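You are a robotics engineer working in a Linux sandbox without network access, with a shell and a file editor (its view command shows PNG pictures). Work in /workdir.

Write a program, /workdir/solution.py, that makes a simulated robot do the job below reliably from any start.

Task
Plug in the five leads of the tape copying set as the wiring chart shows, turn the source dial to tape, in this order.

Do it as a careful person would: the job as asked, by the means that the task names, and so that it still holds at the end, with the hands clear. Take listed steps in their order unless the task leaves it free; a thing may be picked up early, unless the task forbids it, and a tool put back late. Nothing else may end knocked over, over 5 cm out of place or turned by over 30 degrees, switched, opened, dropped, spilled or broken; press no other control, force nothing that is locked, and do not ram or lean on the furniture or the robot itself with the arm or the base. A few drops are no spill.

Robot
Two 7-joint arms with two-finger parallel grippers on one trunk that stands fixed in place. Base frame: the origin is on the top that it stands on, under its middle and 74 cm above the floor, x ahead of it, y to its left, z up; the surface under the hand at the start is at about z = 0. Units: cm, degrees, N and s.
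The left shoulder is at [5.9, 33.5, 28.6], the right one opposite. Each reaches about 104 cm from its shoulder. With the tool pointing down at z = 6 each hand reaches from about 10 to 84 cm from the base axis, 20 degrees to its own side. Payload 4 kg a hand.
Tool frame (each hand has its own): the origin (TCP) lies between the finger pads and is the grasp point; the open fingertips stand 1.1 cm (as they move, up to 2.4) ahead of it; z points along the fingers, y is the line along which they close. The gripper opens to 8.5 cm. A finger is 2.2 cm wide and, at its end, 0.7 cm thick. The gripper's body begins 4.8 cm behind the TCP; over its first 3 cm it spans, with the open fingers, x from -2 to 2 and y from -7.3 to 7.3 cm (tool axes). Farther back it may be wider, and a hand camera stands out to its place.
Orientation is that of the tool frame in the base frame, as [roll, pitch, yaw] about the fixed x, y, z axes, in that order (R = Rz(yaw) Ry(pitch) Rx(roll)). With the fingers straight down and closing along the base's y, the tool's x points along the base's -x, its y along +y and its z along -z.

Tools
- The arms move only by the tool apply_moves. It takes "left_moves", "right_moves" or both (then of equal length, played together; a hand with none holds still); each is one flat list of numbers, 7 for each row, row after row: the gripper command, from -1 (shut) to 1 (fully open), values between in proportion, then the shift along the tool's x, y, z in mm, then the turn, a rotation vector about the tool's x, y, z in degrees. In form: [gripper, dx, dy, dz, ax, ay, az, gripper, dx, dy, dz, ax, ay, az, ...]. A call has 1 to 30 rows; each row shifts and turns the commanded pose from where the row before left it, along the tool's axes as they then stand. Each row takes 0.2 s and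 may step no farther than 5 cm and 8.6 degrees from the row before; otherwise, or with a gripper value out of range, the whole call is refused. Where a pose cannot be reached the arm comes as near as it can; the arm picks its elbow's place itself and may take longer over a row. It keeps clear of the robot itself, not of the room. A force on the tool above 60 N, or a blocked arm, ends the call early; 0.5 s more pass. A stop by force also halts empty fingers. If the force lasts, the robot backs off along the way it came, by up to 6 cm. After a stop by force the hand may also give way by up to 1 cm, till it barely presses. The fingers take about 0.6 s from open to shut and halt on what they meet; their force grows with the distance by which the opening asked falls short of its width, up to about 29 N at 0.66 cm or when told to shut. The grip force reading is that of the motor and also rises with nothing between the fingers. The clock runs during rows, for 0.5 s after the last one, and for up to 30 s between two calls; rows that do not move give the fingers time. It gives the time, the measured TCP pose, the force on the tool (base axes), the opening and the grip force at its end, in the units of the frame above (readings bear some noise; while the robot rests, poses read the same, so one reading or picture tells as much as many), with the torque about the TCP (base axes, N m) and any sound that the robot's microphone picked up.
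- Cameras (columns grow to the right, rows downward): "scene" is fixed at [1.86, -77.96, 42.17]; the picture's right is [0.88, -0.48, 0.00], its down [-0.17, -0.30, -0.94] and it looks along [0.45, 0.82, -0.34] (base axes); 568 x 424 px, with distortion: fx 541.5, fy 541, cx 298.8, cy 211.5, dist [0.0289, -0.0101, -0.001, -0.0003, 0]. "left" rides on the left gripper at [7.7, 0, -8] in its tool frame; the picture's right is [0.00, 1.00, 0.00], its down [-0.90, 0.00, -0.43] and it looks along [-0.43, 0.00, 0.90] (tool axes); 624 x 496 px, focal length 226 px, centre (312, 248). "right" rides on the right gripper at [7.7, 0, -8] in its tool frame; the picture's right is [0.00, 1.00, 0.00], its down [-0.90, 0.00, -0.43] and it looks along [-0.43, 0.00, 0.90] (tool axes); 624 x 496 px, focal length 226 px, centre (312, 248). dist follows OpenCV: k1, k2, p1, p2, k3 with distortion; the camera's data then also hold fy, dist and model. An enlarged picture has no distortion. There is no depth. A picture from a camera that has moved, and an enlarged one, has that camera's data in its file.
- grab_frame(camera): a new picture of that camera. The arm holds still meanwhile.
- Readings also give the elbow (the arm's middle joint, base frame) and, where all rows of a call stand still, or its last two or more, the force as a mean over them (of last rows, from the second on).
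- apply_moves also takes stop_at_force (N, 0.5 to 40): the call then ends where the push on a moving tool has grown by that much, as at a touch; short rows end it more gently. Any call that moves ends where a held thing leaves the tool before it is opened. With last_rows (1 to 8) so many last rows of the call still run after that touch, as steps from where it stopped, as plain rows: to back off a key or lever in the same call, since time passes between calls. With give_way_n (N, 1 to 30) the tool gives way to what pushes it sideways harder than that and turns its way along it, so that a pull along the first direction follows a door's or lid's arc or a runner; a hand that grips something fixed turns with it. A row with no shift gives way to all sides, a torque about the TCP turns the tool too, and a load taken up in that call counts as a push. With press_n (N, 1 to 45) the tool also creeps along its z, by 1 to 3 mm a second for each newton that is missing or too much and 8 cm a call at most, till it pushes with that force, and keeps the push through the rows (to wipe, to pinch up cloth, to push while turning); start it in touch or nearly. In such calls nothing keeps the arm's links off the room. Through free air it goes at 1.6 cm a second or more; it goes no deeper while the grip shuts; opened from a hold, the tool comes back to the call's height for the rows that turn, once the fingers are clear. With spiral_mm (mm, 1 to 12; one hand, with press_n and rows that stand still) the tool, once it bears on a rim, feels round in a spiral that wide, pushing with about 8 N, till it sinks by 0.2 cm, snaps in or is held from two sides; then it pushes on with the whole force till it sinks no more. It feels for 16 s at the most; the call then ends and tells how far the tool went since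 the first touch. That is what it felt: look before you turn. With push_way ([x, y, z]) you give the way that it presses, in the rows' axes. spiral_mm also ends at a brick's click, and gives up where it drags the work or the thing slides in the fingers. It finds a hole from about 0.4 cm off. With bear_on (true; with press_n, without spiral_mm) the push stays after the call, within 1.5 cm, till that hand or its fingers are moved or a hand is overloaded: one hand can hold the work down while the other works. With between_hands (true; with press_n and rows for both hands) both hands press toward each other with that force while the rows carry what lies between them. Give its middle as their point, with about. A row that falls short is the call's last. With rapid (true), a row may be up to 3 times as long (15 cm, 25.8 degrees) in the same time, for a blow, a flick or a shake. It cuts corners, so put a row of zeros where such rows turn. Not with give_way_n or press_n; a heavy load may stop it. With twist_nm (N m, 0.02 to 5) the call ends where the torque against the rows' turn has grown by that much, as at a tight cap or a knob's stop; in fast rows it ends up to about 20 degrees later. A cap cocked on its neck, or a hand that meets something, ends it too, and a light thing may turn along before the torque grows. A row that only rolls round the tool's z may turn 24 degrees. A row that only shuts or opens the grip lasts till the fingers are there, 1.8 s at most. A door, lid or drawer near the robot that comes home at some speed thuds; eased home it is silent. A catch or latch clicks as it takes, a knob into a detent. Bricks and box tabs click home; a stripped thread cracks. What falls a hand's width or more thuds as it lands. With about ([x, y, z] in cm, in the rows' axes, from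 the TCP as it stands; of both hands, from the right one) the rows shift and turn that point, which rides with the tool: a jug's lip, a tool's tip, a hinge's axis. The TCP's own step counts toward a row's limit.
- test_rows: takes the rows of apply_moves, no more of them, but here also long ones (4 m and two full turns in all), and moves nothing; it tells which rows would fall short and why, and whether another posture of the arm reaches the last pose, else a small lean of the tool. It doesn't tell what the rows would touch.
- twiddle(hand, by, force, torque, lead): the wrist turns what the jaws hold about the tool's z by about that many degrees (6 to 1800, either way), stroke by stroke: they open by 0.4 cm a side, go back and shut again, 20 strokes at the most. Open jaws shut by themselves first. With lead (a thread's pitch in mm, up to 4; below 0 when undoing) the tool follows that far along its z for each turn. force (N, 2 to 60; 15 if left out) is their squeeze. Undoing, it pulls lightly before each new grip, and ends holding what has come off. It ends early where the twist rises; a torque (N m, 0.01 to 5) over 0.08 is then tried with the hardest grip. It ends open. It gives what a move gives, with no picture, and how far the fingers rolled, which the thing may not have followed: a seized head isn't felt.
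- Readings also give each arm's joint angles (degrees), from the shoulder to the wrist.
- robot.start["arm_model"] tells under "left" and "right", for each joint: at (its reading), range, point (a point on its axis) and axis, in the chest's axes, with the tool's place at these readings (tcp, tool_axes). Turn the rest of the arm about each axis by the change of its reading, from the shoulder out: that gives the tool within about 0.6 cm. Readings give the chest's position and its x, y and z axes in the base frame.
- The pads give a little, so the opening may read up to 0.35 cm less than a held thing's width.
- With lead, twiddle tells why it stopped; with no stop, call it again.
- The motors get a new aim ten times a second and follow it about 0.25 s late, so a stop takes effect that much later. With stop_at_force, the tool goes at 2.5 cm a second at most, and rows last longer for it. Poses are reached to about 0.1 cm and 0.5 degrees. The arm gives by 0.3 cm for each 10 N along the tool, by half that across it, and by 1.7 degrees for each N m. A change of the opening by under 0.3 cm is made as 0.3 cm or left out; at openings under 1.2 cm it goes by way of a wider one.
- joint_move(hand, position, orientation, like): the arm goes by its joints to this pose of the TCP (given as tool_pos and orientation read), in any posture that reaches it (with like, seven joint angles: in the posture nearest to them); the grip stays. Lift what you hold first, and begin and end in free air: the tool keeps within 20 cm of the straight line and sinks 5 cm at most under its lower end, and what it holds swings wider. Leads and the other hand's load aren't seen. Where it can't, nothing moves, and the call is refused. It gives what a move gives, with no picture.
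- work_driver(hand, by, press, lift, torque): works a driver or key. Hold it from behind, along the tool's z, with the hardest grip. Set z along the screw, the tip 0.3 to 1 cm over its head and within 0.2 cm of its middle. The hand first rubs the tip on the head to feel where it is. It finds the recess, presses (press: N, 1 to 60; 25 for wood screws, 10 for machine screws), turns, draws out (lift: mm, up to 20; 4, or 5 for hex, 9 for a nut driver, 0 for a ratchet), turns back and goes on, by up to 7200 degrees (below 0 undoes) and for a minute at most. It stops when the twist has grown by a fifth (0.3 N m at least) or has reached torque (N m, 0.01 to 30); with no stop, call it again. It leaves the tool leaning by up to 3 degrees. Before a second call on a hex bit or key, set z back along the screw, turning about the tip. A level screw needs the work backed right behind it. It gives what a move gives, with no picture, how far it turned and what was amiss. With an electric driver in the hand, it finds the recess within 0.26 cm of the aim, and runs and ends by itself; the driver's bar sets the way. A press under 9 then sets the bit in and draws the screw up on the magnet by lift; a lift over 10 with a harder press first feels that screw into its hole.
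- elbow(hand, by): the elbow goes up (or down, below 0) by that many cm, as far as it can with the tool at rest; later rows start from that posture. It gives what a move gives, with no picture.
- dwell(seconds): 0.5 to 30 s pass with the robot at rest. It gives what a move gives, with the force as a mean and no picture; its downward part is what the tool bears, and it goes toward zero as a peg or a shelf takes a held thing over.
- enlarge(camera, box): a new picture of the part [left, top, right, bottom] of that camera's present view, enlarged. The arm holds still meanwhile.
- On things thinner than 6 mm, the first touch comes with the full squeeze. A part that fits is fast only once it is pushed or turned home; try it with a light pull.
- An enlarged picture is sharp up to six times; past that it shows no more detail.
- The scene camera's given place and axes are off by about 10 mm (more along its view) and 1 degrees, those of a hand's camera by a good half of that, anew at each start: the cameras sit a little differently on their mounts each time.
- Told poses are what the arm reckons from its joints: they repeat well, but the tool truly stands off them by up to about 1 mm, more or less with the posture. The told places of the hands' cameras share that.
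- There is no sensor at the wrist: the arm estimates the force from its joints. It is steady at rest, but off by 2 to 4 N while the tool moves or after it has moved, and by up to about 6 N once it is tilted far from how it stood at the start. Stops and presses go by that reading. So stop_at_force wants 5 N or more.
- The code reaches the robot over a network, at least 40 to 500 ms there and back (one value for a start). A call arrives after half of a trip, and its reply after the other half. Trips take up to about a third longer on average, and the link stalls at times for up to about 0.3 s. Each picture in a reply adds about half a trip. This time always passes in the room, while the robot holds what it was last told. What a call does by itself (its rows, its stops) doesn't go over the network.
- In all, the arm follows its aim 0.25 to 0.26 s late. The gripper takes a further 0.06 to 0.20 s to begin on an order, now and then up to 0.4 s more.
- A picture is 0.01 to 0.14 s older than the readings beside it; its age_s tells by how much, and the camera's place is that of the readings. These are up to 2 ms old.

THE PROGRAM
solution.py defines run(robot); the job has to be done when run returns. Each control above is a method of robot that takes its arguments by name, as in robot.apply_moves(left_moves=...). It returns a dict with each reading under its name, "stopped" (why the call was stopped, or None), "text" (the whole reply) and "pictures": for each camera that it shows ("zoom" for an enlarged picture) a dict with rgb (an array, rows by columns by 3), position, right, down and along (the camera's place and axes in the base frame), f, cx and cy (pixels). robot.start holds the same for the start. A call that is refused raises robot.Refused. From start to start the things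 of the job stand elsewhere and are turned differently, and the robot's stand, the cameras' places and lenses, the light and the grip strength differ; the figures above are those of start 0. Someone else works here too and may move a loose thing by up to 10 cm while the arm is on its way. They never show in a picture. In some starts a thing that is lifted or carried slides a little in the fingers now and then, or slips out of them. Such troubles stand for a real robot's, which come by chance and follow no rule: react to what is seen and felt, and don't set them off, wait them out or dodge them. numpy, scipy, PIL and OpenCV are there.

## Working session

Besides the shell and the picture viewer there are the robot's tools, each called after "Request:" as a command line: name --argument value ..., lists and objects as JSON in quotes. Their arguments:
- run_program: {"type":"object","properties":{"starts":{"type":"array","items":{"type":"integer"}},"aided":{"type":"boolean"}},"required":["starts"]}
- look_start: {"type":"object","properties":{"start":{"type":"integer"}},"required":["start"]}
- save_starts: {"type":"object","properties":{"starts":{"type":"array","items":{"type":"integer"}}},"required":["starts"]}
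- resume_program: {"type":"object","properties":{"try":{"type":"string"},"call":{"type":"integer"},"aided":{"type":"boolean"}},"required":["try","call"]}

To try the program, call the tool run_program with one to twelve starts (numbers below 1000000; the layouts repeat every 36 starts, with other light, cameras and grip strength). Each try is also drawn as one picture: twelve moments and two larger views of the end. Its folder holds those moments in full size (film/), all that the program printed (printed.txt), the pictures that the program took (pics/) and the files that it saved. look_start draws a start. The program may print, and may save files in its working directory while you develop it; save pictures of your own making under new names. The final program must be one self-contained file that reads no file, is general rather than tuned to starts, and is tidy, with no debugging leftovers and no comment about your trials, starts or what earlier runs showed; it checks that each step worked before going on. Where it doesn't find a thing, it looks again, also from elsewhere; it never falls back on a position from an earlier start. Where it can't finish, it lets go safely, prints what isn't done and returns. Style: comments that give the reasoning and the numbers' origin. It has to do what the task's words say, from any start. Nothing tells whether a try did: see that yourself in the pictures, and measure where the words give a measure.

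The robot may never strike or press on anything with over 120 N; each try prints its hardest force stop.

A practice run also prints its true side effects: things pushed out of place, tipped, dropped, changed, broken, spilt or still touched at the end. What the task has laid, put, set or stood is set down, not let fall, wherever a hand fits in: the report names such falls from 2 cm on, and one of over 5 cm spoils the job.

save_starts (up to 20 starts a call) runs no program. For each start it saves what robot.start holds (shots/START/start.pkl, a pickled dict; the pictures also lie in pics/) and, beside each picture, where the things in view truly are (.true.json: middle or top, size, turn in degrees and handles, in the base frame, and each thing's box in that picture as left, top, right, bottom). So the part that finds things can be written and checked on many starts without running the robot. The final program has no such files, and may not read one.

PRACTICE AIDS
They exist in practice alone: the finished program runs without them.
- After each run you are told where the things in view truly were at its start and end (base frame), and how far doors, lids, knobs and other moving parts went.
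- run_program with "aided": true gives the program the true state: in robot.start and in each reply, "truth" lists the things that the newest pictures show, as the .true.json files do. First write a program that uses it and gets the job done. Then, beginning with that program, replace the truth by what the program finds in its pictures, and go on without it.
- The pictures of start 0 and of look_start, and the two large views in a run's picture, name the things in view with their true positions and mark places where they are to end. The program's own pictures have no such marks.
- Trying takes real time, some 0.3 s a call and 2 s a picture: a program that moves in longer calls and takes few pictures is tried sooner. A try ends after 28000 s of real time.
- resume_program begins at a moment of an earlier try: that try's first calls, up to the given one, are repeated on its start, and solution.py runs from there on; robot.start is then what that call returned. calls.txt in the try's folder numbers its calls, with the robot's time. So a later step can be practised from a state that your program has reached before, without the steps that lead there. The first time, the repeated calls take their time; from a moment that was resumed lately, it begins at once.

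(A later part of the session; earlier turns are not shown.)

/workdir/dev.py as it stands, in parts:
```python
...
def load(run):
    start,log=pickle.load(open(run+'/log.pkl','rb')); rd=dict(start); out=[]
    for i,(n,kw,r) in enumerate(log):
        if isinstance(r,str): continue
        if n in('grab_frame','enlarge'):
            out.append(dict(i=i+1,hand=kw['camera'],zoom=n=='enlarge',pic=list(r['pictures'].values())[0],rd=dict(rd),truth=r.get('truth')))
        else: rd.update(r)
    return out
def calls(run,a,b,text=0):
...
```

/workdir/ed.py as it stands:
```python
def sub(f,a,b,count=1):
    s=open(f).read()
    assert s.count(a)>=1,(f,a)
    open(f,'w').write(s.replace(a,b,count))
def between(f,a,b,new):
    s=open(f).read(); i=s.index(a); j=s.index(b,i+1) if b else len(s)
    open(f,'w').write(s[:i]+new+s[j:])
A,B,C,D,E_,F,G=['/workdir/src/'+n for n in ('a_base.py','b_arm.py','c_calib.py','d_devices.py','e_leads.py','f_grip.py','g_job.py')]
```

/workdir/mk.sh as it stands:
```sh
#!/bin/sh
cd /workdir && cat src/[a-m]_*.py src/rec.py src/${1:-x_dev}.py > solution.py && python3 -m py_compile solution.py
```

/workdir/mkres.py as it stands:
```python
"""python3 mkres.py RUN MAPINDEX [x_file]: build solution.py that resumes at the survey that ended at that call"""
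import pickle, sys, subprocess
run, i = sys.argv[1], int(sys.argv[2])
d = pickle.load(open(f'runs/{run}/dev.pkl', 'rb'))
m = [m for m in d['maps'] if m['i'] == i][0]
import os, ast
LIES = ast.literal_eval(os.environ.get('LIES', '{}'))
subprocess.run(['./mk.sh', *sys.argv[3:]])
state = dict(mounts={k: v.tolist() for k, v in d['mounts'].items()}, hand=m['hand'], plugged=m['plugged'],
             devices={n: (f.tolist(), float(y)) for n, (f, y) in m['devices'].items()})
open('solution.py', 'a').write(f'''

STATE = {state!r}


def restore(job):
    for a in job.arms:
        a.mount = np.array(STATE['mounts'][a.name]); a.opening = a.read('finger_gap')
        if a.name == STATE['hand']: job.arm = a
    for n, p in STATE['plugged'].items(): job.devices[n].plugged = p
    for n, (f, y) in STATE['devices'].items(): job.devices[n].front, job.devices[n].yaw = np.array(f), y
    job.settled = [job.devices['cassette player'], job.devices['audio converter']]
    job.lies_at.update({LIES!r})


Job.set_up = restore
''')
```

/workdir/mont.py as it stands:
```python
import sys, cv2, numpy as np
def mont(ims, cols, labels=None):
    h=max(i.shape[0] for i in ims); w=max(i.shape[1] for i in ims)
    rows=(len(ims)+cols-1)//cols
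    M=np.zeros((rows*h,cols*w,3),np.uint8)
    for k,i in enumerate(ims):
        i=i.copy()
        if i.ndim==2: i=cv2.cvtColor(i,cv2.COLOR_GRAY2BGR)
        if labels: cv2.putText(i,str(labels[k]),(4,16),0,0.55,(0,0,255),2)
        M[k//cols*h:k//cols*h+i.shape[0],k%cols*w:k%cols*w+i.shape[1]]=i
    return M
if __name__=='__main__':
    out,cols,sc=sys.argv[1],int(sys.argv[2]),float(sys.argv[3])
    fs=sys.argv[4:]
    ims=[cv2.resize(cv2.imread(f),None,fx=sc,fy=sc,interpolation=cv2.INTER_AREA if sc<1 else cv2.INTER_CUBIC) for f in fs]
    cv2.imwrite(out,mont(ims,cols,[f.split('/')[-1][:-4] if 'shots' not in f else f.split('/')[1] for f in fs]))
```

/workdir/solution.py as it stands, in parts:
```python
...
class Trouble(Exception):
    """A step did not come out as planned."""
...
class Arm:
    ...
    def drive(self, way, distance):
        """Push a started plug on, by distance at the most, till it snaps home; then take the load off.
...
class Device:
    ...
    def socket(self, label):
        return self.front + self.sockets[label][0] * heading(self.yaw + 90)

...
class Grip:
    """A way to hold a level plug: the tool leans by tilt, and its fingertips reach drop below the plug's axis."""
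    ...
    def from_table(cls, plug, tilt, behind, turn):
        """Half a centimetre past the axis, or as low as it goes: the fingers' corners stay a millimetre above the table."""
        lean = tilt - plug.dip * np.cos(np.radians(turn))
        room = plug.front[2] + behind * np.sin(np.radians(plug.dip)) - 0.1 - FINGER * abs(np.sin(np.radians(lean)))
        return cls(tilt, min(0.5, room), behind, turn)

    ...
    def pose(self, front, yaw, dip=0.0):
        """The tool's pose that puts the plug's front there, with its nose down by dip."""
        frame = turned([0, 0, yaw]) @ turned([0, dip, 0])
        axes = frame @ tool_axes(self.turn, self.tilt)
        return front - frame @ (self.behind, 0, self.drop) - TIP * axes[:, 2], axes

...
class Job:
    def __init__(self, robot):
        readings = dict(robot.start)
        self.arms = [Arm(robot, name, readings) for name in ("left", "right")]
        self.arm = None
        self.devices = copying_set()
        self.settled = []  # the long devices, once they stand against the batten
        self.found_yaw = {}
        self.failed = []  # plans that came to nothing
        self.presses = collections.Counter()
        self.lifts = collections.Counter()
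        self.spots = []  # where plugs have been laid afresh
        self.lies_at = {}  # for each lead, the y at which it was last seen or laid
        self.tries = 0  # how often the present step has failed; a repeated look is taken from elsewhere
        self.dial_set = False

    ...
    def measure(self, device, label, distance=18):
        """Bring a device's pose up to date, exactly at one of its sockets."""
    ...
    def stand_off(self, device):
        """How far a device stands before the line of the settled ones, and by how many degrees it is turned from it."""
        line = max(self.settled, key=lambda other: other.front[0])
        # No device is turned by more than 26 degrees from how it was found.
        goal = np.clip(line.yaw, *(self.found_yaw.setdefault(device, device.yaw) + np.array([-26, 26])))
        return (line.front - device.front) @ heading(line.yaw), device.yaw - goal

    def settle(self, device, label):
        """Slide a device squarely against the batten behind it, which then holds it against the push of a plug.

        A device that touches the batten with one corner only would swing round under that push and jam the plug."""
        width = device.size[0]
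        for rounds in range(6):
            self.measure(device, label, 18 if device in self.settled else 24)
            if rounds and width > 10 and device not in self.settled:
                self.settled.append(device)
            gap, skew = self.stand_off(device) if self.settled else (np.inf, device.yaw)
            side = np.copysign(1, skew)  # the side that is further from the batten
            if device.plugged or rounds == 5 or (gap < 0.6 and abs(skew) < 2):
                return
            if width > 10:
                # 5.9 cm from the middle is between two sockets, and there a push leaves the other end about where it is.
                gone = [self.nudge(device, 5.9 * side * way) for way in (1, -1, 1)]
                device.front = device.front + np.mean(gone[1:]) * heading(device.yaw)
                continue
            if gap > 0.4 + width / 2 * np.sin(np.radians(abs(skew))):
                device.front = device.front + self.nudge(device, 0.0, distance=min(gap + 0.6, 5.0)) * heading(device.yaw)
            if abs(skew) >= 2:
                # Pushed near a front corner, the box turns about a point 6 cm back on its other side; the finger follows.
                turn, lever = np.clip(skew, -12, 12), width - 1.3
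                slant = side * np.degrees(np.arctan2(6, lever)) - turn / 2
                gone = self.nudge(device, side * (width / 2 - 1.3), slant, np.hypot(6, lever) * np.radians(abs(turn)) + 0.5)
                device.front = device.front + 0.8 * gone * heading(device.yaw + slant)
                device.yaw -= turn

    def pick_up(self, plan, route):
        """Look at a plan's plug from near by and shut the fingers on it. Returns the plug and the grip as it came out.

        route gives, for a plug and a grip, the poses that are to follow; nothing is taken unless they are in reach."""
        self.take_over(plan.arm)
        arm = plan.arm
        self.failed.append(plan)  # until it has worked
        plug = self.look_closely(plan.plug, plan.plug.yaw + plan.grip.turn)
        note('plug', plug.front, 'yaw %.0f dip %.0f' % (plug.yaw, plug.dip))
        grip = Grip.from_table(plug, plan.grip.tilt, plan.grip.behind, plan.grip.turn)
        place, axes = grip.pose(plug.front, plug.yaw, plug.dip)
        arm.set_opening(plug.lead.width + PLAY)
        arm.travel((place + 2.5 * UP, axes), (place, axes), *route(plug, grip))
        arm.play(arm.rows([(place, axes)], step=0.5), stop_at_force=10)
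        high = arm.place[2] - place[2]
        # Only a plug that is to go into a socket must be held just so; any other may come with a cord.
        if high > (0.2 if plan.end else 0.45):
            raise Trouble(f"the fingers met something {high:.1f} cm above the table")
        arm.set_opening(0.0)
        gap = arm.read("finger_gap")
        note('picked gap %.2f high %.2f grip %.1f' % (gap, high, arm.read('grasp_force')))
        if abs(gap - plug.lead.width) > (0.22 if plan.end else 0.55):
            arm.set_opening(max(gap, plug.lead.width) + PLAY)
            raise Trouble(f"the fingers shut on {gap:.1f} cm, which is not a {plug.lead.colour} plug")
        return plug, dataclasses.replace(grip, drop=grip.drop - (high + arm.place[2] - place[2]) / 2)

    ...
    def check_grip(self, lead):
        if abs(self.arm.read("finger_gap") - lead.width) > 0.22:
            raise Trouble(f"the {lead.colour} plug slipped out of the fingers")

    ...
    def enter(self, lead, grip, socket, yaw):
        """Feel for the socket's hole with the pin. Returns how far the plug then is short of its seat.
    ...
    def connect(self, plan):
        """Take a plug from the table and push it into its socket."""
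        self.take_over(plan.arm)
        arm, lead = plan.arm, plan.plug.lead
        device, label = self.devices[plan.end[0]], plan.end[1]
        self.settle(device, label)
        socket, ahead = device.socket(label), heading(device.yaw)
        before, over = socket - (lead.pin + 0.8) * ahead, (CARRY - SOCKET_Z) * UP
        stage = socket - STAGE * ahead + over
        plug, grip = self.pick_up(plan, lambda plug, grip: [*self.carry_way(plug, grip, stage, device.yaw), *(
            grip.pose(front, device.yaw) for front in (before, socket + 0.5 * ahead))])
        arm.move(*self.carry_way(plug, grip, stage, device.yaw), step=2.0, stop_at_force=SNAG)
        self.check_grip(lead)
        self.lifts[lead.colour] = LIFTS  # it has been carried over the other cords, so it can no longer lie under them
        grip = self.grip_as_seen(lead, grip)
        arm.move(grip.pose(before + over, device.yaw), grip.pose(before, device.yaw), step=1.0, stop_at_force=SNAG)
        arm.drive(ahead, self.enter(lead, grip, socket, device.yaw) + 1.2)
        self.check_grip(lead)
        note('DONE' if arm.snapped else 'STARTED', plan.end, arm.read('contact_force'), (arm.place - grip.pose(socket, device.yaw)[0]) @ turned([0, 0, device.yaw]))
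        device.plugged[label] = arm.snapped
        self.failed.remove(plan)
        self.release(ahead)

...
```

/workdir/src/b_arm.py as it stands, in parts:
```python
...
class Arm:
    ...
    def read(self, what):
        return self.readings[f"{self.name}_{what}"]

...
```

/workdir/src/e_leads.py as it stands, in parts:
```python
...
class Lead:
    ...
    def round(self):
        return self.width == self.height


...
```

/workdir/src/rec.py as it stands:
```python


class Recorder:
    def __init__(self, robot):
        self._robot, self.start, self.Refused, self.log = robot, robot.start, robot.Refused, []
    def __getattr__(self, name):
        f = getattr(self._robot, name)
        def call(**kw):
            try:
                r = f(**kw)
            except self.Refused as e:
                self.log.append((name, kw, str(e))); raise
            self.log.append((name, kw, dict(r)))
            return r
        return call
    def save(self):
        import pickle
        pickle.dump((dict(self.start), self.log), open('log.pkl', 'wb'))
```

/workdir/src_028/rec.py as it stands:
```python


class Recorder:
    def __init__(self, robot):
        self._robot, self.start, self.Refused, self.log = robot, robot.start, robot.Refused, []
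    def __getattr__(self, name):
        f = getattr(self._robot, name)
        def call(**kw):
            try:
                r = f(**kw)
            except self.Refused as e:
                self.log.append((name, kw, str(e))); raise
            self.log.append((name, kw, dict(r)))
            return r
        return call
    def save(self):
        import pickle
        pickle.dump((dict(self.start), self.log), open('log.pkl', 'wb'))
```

View /workdir/runs/029_start50/film.png

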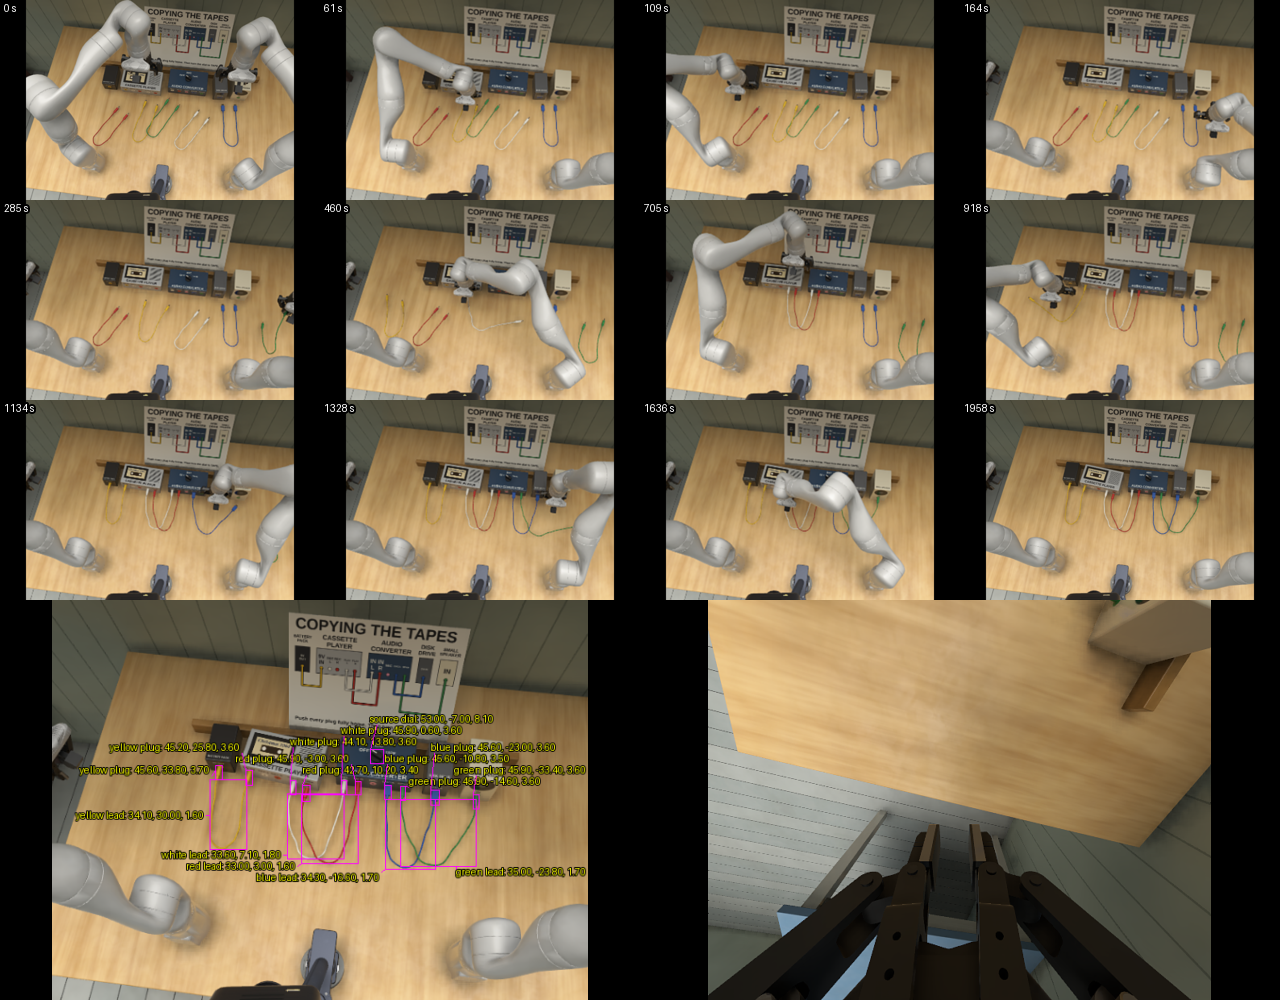

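```bash
cd /workdir && python3 -c "
from dev import *
calls('runs/029_start50',345,364)
" | cut -c1-230; for r in runs/029_* runs/028_*; do echo -n "${r#runs/} "; grep -c "   step" $r/notes.txt | tr '\n' ' '; grep " held " $r/notes.txt | awk '{printf "%s ", $3}'; echo; done
```

```text
345 642.0 r 2 sum [0. 0. 0.]  [33.33, 23.86, 2.61] [-180.0, 9.0, -109.7] F [-0.1, -0.6, 1.2] gap 1.19 34.0  
346 650.5 r 15 sum [  54. -126.  -50.] {'stop_at_force': 9.0} [36.42, 9.07, 7.36] [179.9, -0.1, 180.0] F [0.1, -0.7, 1.8] gap 1.19 33.9  
348 654.7 r 9 sum [-66.   0.  22.] {'stop_at_force': 9.0} [43.3, 9.16, 5.62] [-179.9, 9.3, -179.8] F [-0.5, 0.9, 0.5] gap 1.19 34.1  
349 655.5 r 1 sum [-3. -1. -0.]  [43.5, 9.05, 5.66] [-179.9, 9.2, -179.8] F [-0.8, 0.2, -0.1] gap 1.19 33.5  
350 658.7 r 18 sum [-34.  -0.   5.] {'stop_at_force': 15} [44.75, 9.06, 5.58] [-179.7, 8.4, -179.6] F [-1.1, -0.3, -0.8] gap 1.19 33.6  stopped in row 13 (right hand): the forc
351 659.5 r 1 sum [-3. -0.  1.]  [44.75, 9.04, 5.59] [179.9, 8.4, -179.6] F [-4.7, -1.8, -0.2] gap 1.19 33.8  
352 660.4 r 1 sum [-3. -1.  1.]  [44.75, 9.04, 5.6] [179.9, 8.3, -179.5] F [-9.8, -3.0, 2.6] gap 1.19 34.1  
353 661.2 r 1 sum [-3. -1. -0.]  [44.77, 9.02, 5.62] [179.9, 7.9, -179.2] F [-12.7, -1.3, 1.2] gap 1.19 33.6  
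354 662.1 r 1 sum [-3. -0.  0.]  [44.78, 9.02, 5.63] [-180.0, 7.7, -179.2] F [-15.8, -2.5, 1.9] gap 1.19 33.9  
355 662.9 r 1 sum [-3. -1.  0.]  [44.88, 9.04, 5.64] [-180.0, 7.3, -179.1] F [-19.5, -2.7, 2.7] gap 1.19 33.2  
356 663.8 r 1 sum [-3. -1. -0.]  [45.02, 9.01, 5.67] [179.8, 7.1, -178.9] F [-21.3, 0.0, 1.7] gap 1.19 34.0  
357 664.6 r 1 sum [-3.  0.  0.]  [45.13, 9.03, 5.72] [179.9, 6.9, -178.8] F [-24.5, -2.2, 3.5] gap 1.19 33.4  
358 665.5 r 1 sum [-3. -1.  0.]  [45.62, 9.03, 5.84] [179.8, 7.1, -179.0] F [-22.5, -1.9, 4.5] gap 1.15 33.9  
359 666.3 r 1 sum [-3. -1.  1.]  [45.63, 9.04, 5.88] [179.8, 6.8, -179.0] F [-23.9, -1.0, 3.4] gap 1.12 33.2  
360 667.5 r 1 sum [-3. -0.  1.]  [45.69, 9.0, 6.46] [179.8, 6.4, -179.1] F [-0.4, -0.6, 3.0] gap 0.0 27.2  stopped in row 1 (right hand): the held 
361 668.8 r 2 sum [0. 0. 0.]  [45.64, 9.01, 6.35] [179.8, 6.5, -179.0] F [-0.6, 0.0, 1.2] gap 1.01 0.1  
362 669.8 r 2 sum [ -7.   0. -60.]  [45.68, 8.99, 12.46] [179.7, 6.6, -179.1] F [-1.1, 1.1, -0.9] gap 1.01 0.1  
363 672.0 r 7 sum [  96.    3. -188.]  [33.91, 9.02, 29.95] [179.7, 6.6, -179.1] F [1.1, 0.6, 0.2] gap 1.01 0.0  
364 677.7 r 1 sum [0 0 0]  [31.97, -59.94, 28.02] [179.9, 0.2, 105.2] F [0.3, -0.6, 1.5] gap 1.01 0.0  
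029_start37 29 -0.03 -0.11 -0.05 0.05 -0.30 0.04 -0.18 -0.17 -0.14 -0.29 
029_start40 42 -0.42 -0.11 -0.14 -0.03 -0.35 -0.60 -0.30 -0.38 -0.20 -0.21 
029_start42 20 -0.07 -0.03 -0.24 -0.18 -0.19 -0.48 -0.16 -0.25 -0.21 -0.26 
029_start44 31 -0.22 -0.07 0.02 -0.19 -0.34 -0.11 -0.38 -0.13 -0.19 -0.07 
029_start47 33 -0.22 -0.17 -0.04 -0.23 -0.16 0.07 -0.15 -0.10 -0.39 -0.36 
029_start50 52 -0.22 -0.11 -0.21 -0.38 [ -0.03 -0.19 -0.35 -0.29 -0.21 -0.17 
029_start51 40 0.04 -0.01 -0.03 0.07 -0.21 -0.11 -0.02 -0.08 -0.03 -0.32 
029_start52 43 -0.18 -0.15 -0.22 -0.13 -0.39 -0.12 -0.25 -0.19 -0.12 -0.34 
029_start57 51 0.07 -0.16 0.05 -0.27 0.03 -0.18 0.24 0.14 -0.30 0.30 
029_start63 43 -0.01 -0.13 -0.22 0.15 -0.11 -0.15 -0.02 -0.22 -0.36 -0.11 
029_start64 28 -0.04 -0.04 -0.04 -0.01 -0.09 0.04 -0.14 -0.26 -0.02 -0.11 
029_start68 30 -0.05 -0.07 -0.09 -0.19 -0.26 -0.22 -0.19 -0.07 -0.27 -0.27 
028_start1 18 -0.22 -0.30 -0.37 -0.42 -0.32 -0.12 -0.24 -0.12 -0.08 
028_start13 44 -0.22 -0.29 -0.44 -0.56 -0.13 0.05 -0.40 -0.45 -0.03 -0.24 
028_start19 51 -0.25 -0.18 -0.37 -0.09 -0.25 -0.24 -0.16 -0.20 -0.17 -0.24 
028_start2 34 0.04 -0.10 -0.25 -0.16 0.01 -0.08 0.02 -0.11 -0.08 -0.12 
028_start20 46 -0.15 -0.23 -0.34 -0.29 -0.21 -0.32 -0.18 -0.13 -0.20 -0.28 
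028_start26 27 -0.49 0.04 -0.07 -0.07 -0.32 -0.06 0.09 0.13 -0.07 -0.19 
028_start29 34 -0.17 -0.01 -0.12 -0.20 -0.24 -0.15 -0.22 -0.08 -0.23 -0.04 
028_start3 43 -0.54 0.09 [ 0.15 -0.29 -0.63 -0.17 -0.28 -0.22 -0.06 -0.68 -0.33 -0.13 
028_start34 45 -0.37 -0.31 -0.35 -0.24 -0.03 -0.04 -0.09 0.06 -0.17 -0.37 
028_start5 42 -0.13 -0.55 0.01 -0.09 -0.16 -0.39 -0.15 -0.15 -0.05 -0.10 
028_start7 61 0.07 -0.18 -0.10 -0.26 -0.15 -0.00 -0.05 -0.13 -0.15 -0.84 -0.32 
028_start9 32 -0.14 -0.54 -0.28 -0.15 -0.41 -0.27 0.07 -0.46 -0.26 -0.18 
```

```bash
cd /workdir && cat > t31.py <<'EOF'
import pickle,glob,collections,numpy as np
C=collections.Counter()
for run in sorted(glob.glob('runs/029_*')+glob.glob('runs/028_*')):
    start,log=pickle.load(open(run+'/log.pkl','rb'))
    N=open(run+'/notes.txt').read().split('\n'); seq=[]
    for l in N:
        if '   step' in l: seq.append(int(l.split()[0]))
        elif seq:
            def rd(i):
                n,kw,r=log[i-1]; h='left' if 'left_moves' in kw else 'right'; return r[h+'_finger_gap'],-r[h+'_contact_force'][0],r[h+'_tool_pos']
            g=[rd(i)[0] for i in [seq[0]-1]+seq]; f=[rd(i)[1] for i in seq]
            d=round(g[0]-min(g),2); C[(d,l.split()[1])]+=1
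            if d>.05 or len(seq)>11: print(run[5:],seq[0],l.split()[1],g,np.round(f).astype(int).tolist(),'dz %.2f'%(rd(seq[-1])[2][2]-rd(seq[0])[2][2]))
            seq=[]
    del log
print(sorted(C.items()))
EOF
python3 t31.py | cut -c1-330
```

```text
028_start3 349 TROUBLE [1.2, 1.2, 1.2, 1.2, 1.2, 1.2, 1.2, 1.2, 1.15, 1.15, 0.0] [4, 8, 14, 19, 20, 20, 20, 20, 19, 1] dz 0.06
028_start5 631 DONE [1.15, 1.15, 1.15, 1.15, 1.15, 1.15, 1.15, 1.15, 1.15, 1.15, 1.15, 1.15, 1.15, 1.15, 1.15, 1.15, 1.15] [4, 11, 16, 21, 26, 29, 31, 31, 30, 31, 30, 31, 30, 31, 30, 23] dz -0.03
028_start7 254 STARTED [1.2, 1.2, 1.2, 1.2, 1.2, 1.2, 1.2, 1.2, 1.2, 1.2, 1.2, 1.2, 1.2, 1.2, 1.2, 1.2, 1.15, 1.2, 1.2, 1.15, 1.15, 1.15, 1.15, 1.15, 1.15] [8, 12, 17, 21, 22, 24, 27, 28, 27, 29, 32, 30, 31, 31, 30, 32, 32, 31, 30, 29, 32, 32, 30, 31] dz 0.25
029_start50 351 TROUBLE [1.19, 1.19, 1.19, 1.19, 1.19, 1.19, 1.19, 1.19, 1.15, 1.12, 0.0] [5, 10, 13, 16, 20, 21, 24, 22, 24, 0] dz 0.87
029_start50 598 DONE [1.19, 1.19, 1.19, 1.19, 1.19, 1.19, 1.19, 1.19, 1.19, 1.19, 1.19, 1.19, 1.19, 1.19] [8, 12, 16, 17, 21, 26, 30, 30, 31, 31, 30, 27, 30] dz 0.03
029_start57 302 DONE [1.18, 1.18, 1.18, 1.18, 1.18, 1.18, 1.18, 1.18, 1.15, 1.18, 1.18, 1.18, 1.18, 1.18, 1.18, 1.15, 1.15, 1.18] [8, 10, 15, 19, 22, 26, 29, 29, 30, 31, 30, 30, 31, 29, 31, 32, 27] dz 0.01
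029_start57 578 DONE [1.18, 1.18, 1.18, 1.18, 1.18, 1.18, 1.18, 1.18, 1.18, 1.18, 1.18, 1.18, 1.18, 1.18, 1.18, 1.18, 1.18, 1.18] [7, 12, 18, 20, 24, 28, 29, 31, 31, 31, 31, 29, 30, 30, 32, 33, 25] dz 0.00
[((0.0, 'DONE'), 151), ((0.03, 'DONE'), 2), ((0.04, 'DONE'), 1), ((0.05, 'DONE'), 1), ((0.05, 'STARTED'), 1), ((1.19, 'TROUBLE'), 1), ((1.2, 'TROUBLE'), 1)]
```

```bash
cd /workdir && python3 - <<'EOF'
from ed import *
sub(G,'''        self.settled = []  # the long devices, once they stand against the batten
''','''        self.settled = {}  # copies of the long devices as they stood when pushed against the batten
''')
sub(G,"line = max(self.settled, key","line = max(self.settled.values(), key")
sub(G,'''            self.measure(device, label, 18 if device in self.settled else 24)
            if rounds and width > 10 and device not in self.settled:
                self.settled.append(device)
''','''            self.measure(device, label, 18 if device.name in self.settled else 24)
            if rounds and width > 10:
                self.settled[device.name] = dataclasses.replace(device)
''')
sub(G,'''        arm.drive(ahead, self.enter(lead, grip, socket, device.yaw) + 1.2)
        self.check_grip(lead)
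''','''        device.plugged[label] = False  # whatever goes wrong from here on, it may stick in the socket
        arm.drive(ahead, self.enter(lead, grip, socket, device.yaw) + 1.2)
''')
sub(G,'''        grip = Grip.from_table(plug, plan.grip.tilt, plan.grip.behind, plan.grip.turn)
        place, axes = grip.pose(plug.front, plug.yaw, plug.dip)
''','''        for name, label in plug.lead.ends:
            if np.linalg.norm(plug.front - self.devices[name].socket(label)) < 2:  # to lift it would drag the device
                self.devices[name].plugged.setdefault(label, False)
                raise Trouble(f"the {plug.lead.colour} plug is not loose but sticks in its socket")
        grip = Grip.from_table(plug, plan.grip.tilt, plan.grip.behind, plan.grip.turn)
        place, axes = grip.pose(plug.front, plug.yaw, plug.dip)
''')
sub('mkres.py',"job.settled = [job.devices['cassette player'], job.devices['audio converter']]","job.settled = {{n: dataclasses.replace(job.devices[n]) for n in ('cassette player', 'audio converter')}}")
EOF
LIES="{'green':-50,'yellow':50}" python3 mkres.py 029_start50 369 && tail -18 solution.py | cut -c1-200
```

```text
        open('notes.txt', 'w').write('\n'.join(NOTES) + '\n')
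        print('real %.0f' % (time.time() - T0), 'seated', sum(sum(d.plugged.values()) for d in job.devices.values()), 'dial', job.dial_set, 'started', sum('STARTED' in n for n in NOTES), 'troubles', s


STATE = {'mounts': {'left': [-0.11664862275601459, 0.04697021660051772, -1.3051156110360842, -0.4206479885723102, -0.6427989838636217, 0.06177972242909709], 'right': [0.38294233026194113, 0.0623644700


def restore(job):
    for a in job.arms:
        a.mount = np.array(STATE['mounts'][a.name]); a.opening = a.read('finger_gap')
        if a.name == STATE['hand']: job.arm = a
    for n, p in STATE['plugged'].items(): job.devices[n].plugged = p
    for n, (f, y) in STATE['devices'].items(): job.devices[n].front, job.devices[n].yaw = np.array(f), y
    job.settled = {n: dataclasses.replace(job.devices[n]) for n in ('cassette player', 'audio converter')}
    job.lies_at.update({'green': -50, 'yellow': 50})


Job.set_up = restore
```

Request:
resume_program --try "029_start50" --call 369

```text
start 50: the program ran to its end; ended at 1118 s after 306 calls; force stops 0; side effects: none; picture: runs/030_start50/film.png
truly, at the start (base frame, cm): red lead middle [21.9, 31.3, 0.3]; red plug middle [33.8, 28.3, 0.6], turned -119.0 degrees; red plug middle [30.7, 22.7, 0.6], turned -119.0 degrees; yellow lead middle [26.7, 13.3, 0.3]; yellow plug middle [38.9, 14.1, 0.6], turned -101.0 degrees; yellow plug middle [37.2, 7.8, 0.7], turned -98.0 degrees; green lead middle [29.7, 5.4, 0.3]; green plug middle [41.6, 2.8, 0.6], turned -116.0 degrees; green plug middle [38.8, -3.0, 0.6], turned -119.0 degrees; white lead middle [25.1, -9.7, 0.3]; white plug middle [36.9, -13.2, 0.6], turned -121.0 degrees; white plug middle [33.6, -18.7, 0.6], turned -121.0 degrees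; blue lead middle [30.2, -30.9, 0.3]; blue plug middle [41.4, -26.5, 0.5], turned -84.0 degrees; blue plug middle [42.1, -32.8, 0.5], turned -84.0 degrees; source dial middle [52.9, -7.0, 8.1], turned to 0.0 degrees (shut 0.0, open 120.0)
truly, at the end (base frame, cm): red lead middle [34.3, 3.0, 1.9]; red plug middle [45.9, 9.1, 3.6], turned -90.0 degrees; red plug middle [45.8, -2.9, 3.6], turned -91.0 degrees; yellow lead middle [34.4, 28.9, 1.6]; yellow plug middle [45.7, 33.8, 3.6], turned -90.0 degrees; yellow plug middle [45.7, 24.9, 3.6], turned -90.0 degrees; green lead middle [34.9, -23.9, 1.7]; green plug middle [45.6, -14.5, 3.6], turned -91.0 degrees; green plug middle [45.9, -33.5, 3.6], turned -89.0 degrees; white lead middle [34.4, 6.8, 1.8]; white plug middle [45.9, 12.9, 3.6], turned -90.0 degrees; white plug middle [45.9, 0.7, 3.6], turned -91.0 degrees; blue lead middle [34.2, -16.7, 1.8]; blue plug middle [45.4, -10.6, 3.6], turned -91.0 degrees; blue plug middle [45.5, -23.0, 3.6], turned -91.0 degrees; source dial middle [52.8, -7.0, 8.1], turned to 120.0 degrees (shut 0.0, open 120.0)
truly, parts that move: source dial turns from 0 (shut) to 120 (open) degrees: 0 at the start, 0 to 120 on the way, 120 at the end
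real 1244 seated 10 dial True started 0 troubles 1
```

```bash
cd /workdir && grep -v "   step" runs/030_start50/notes.txt | head -9 | cut -c1-150; ./mk.sh && grep -c "^STATE" solution.py
```

```text
4 PLAN left red ('cassette player', 'PLAY R') 9 cost 0.3
12 socket cassette player PLAY R [47.02  9.08  3.79] yaw -0.1 pattern 2.0 like 0.76 share 0.80
21 stereo [45.18  9.16  3.62] dip 1.8 apart 22 [0.9, 0.92]
21 plug [46.48  9.16  3.5 ] yaw -0 dip 0
21 TROUBLE next_plug Trouble('the red plug is not loose but sticks in its socket')
24 in socket ('cassette player', 'PLAY R') [ 0.6  -0.01] yaw -0.7 like 0.98
29 regrip tilt 10 left 0.72
37 DONE ('cassette player', 'PLAY R') [-3.3, 1.7, -1.2]
43 PLAN left yellow ('cassette player', '9V IN') 3 cost 0.9
0
```

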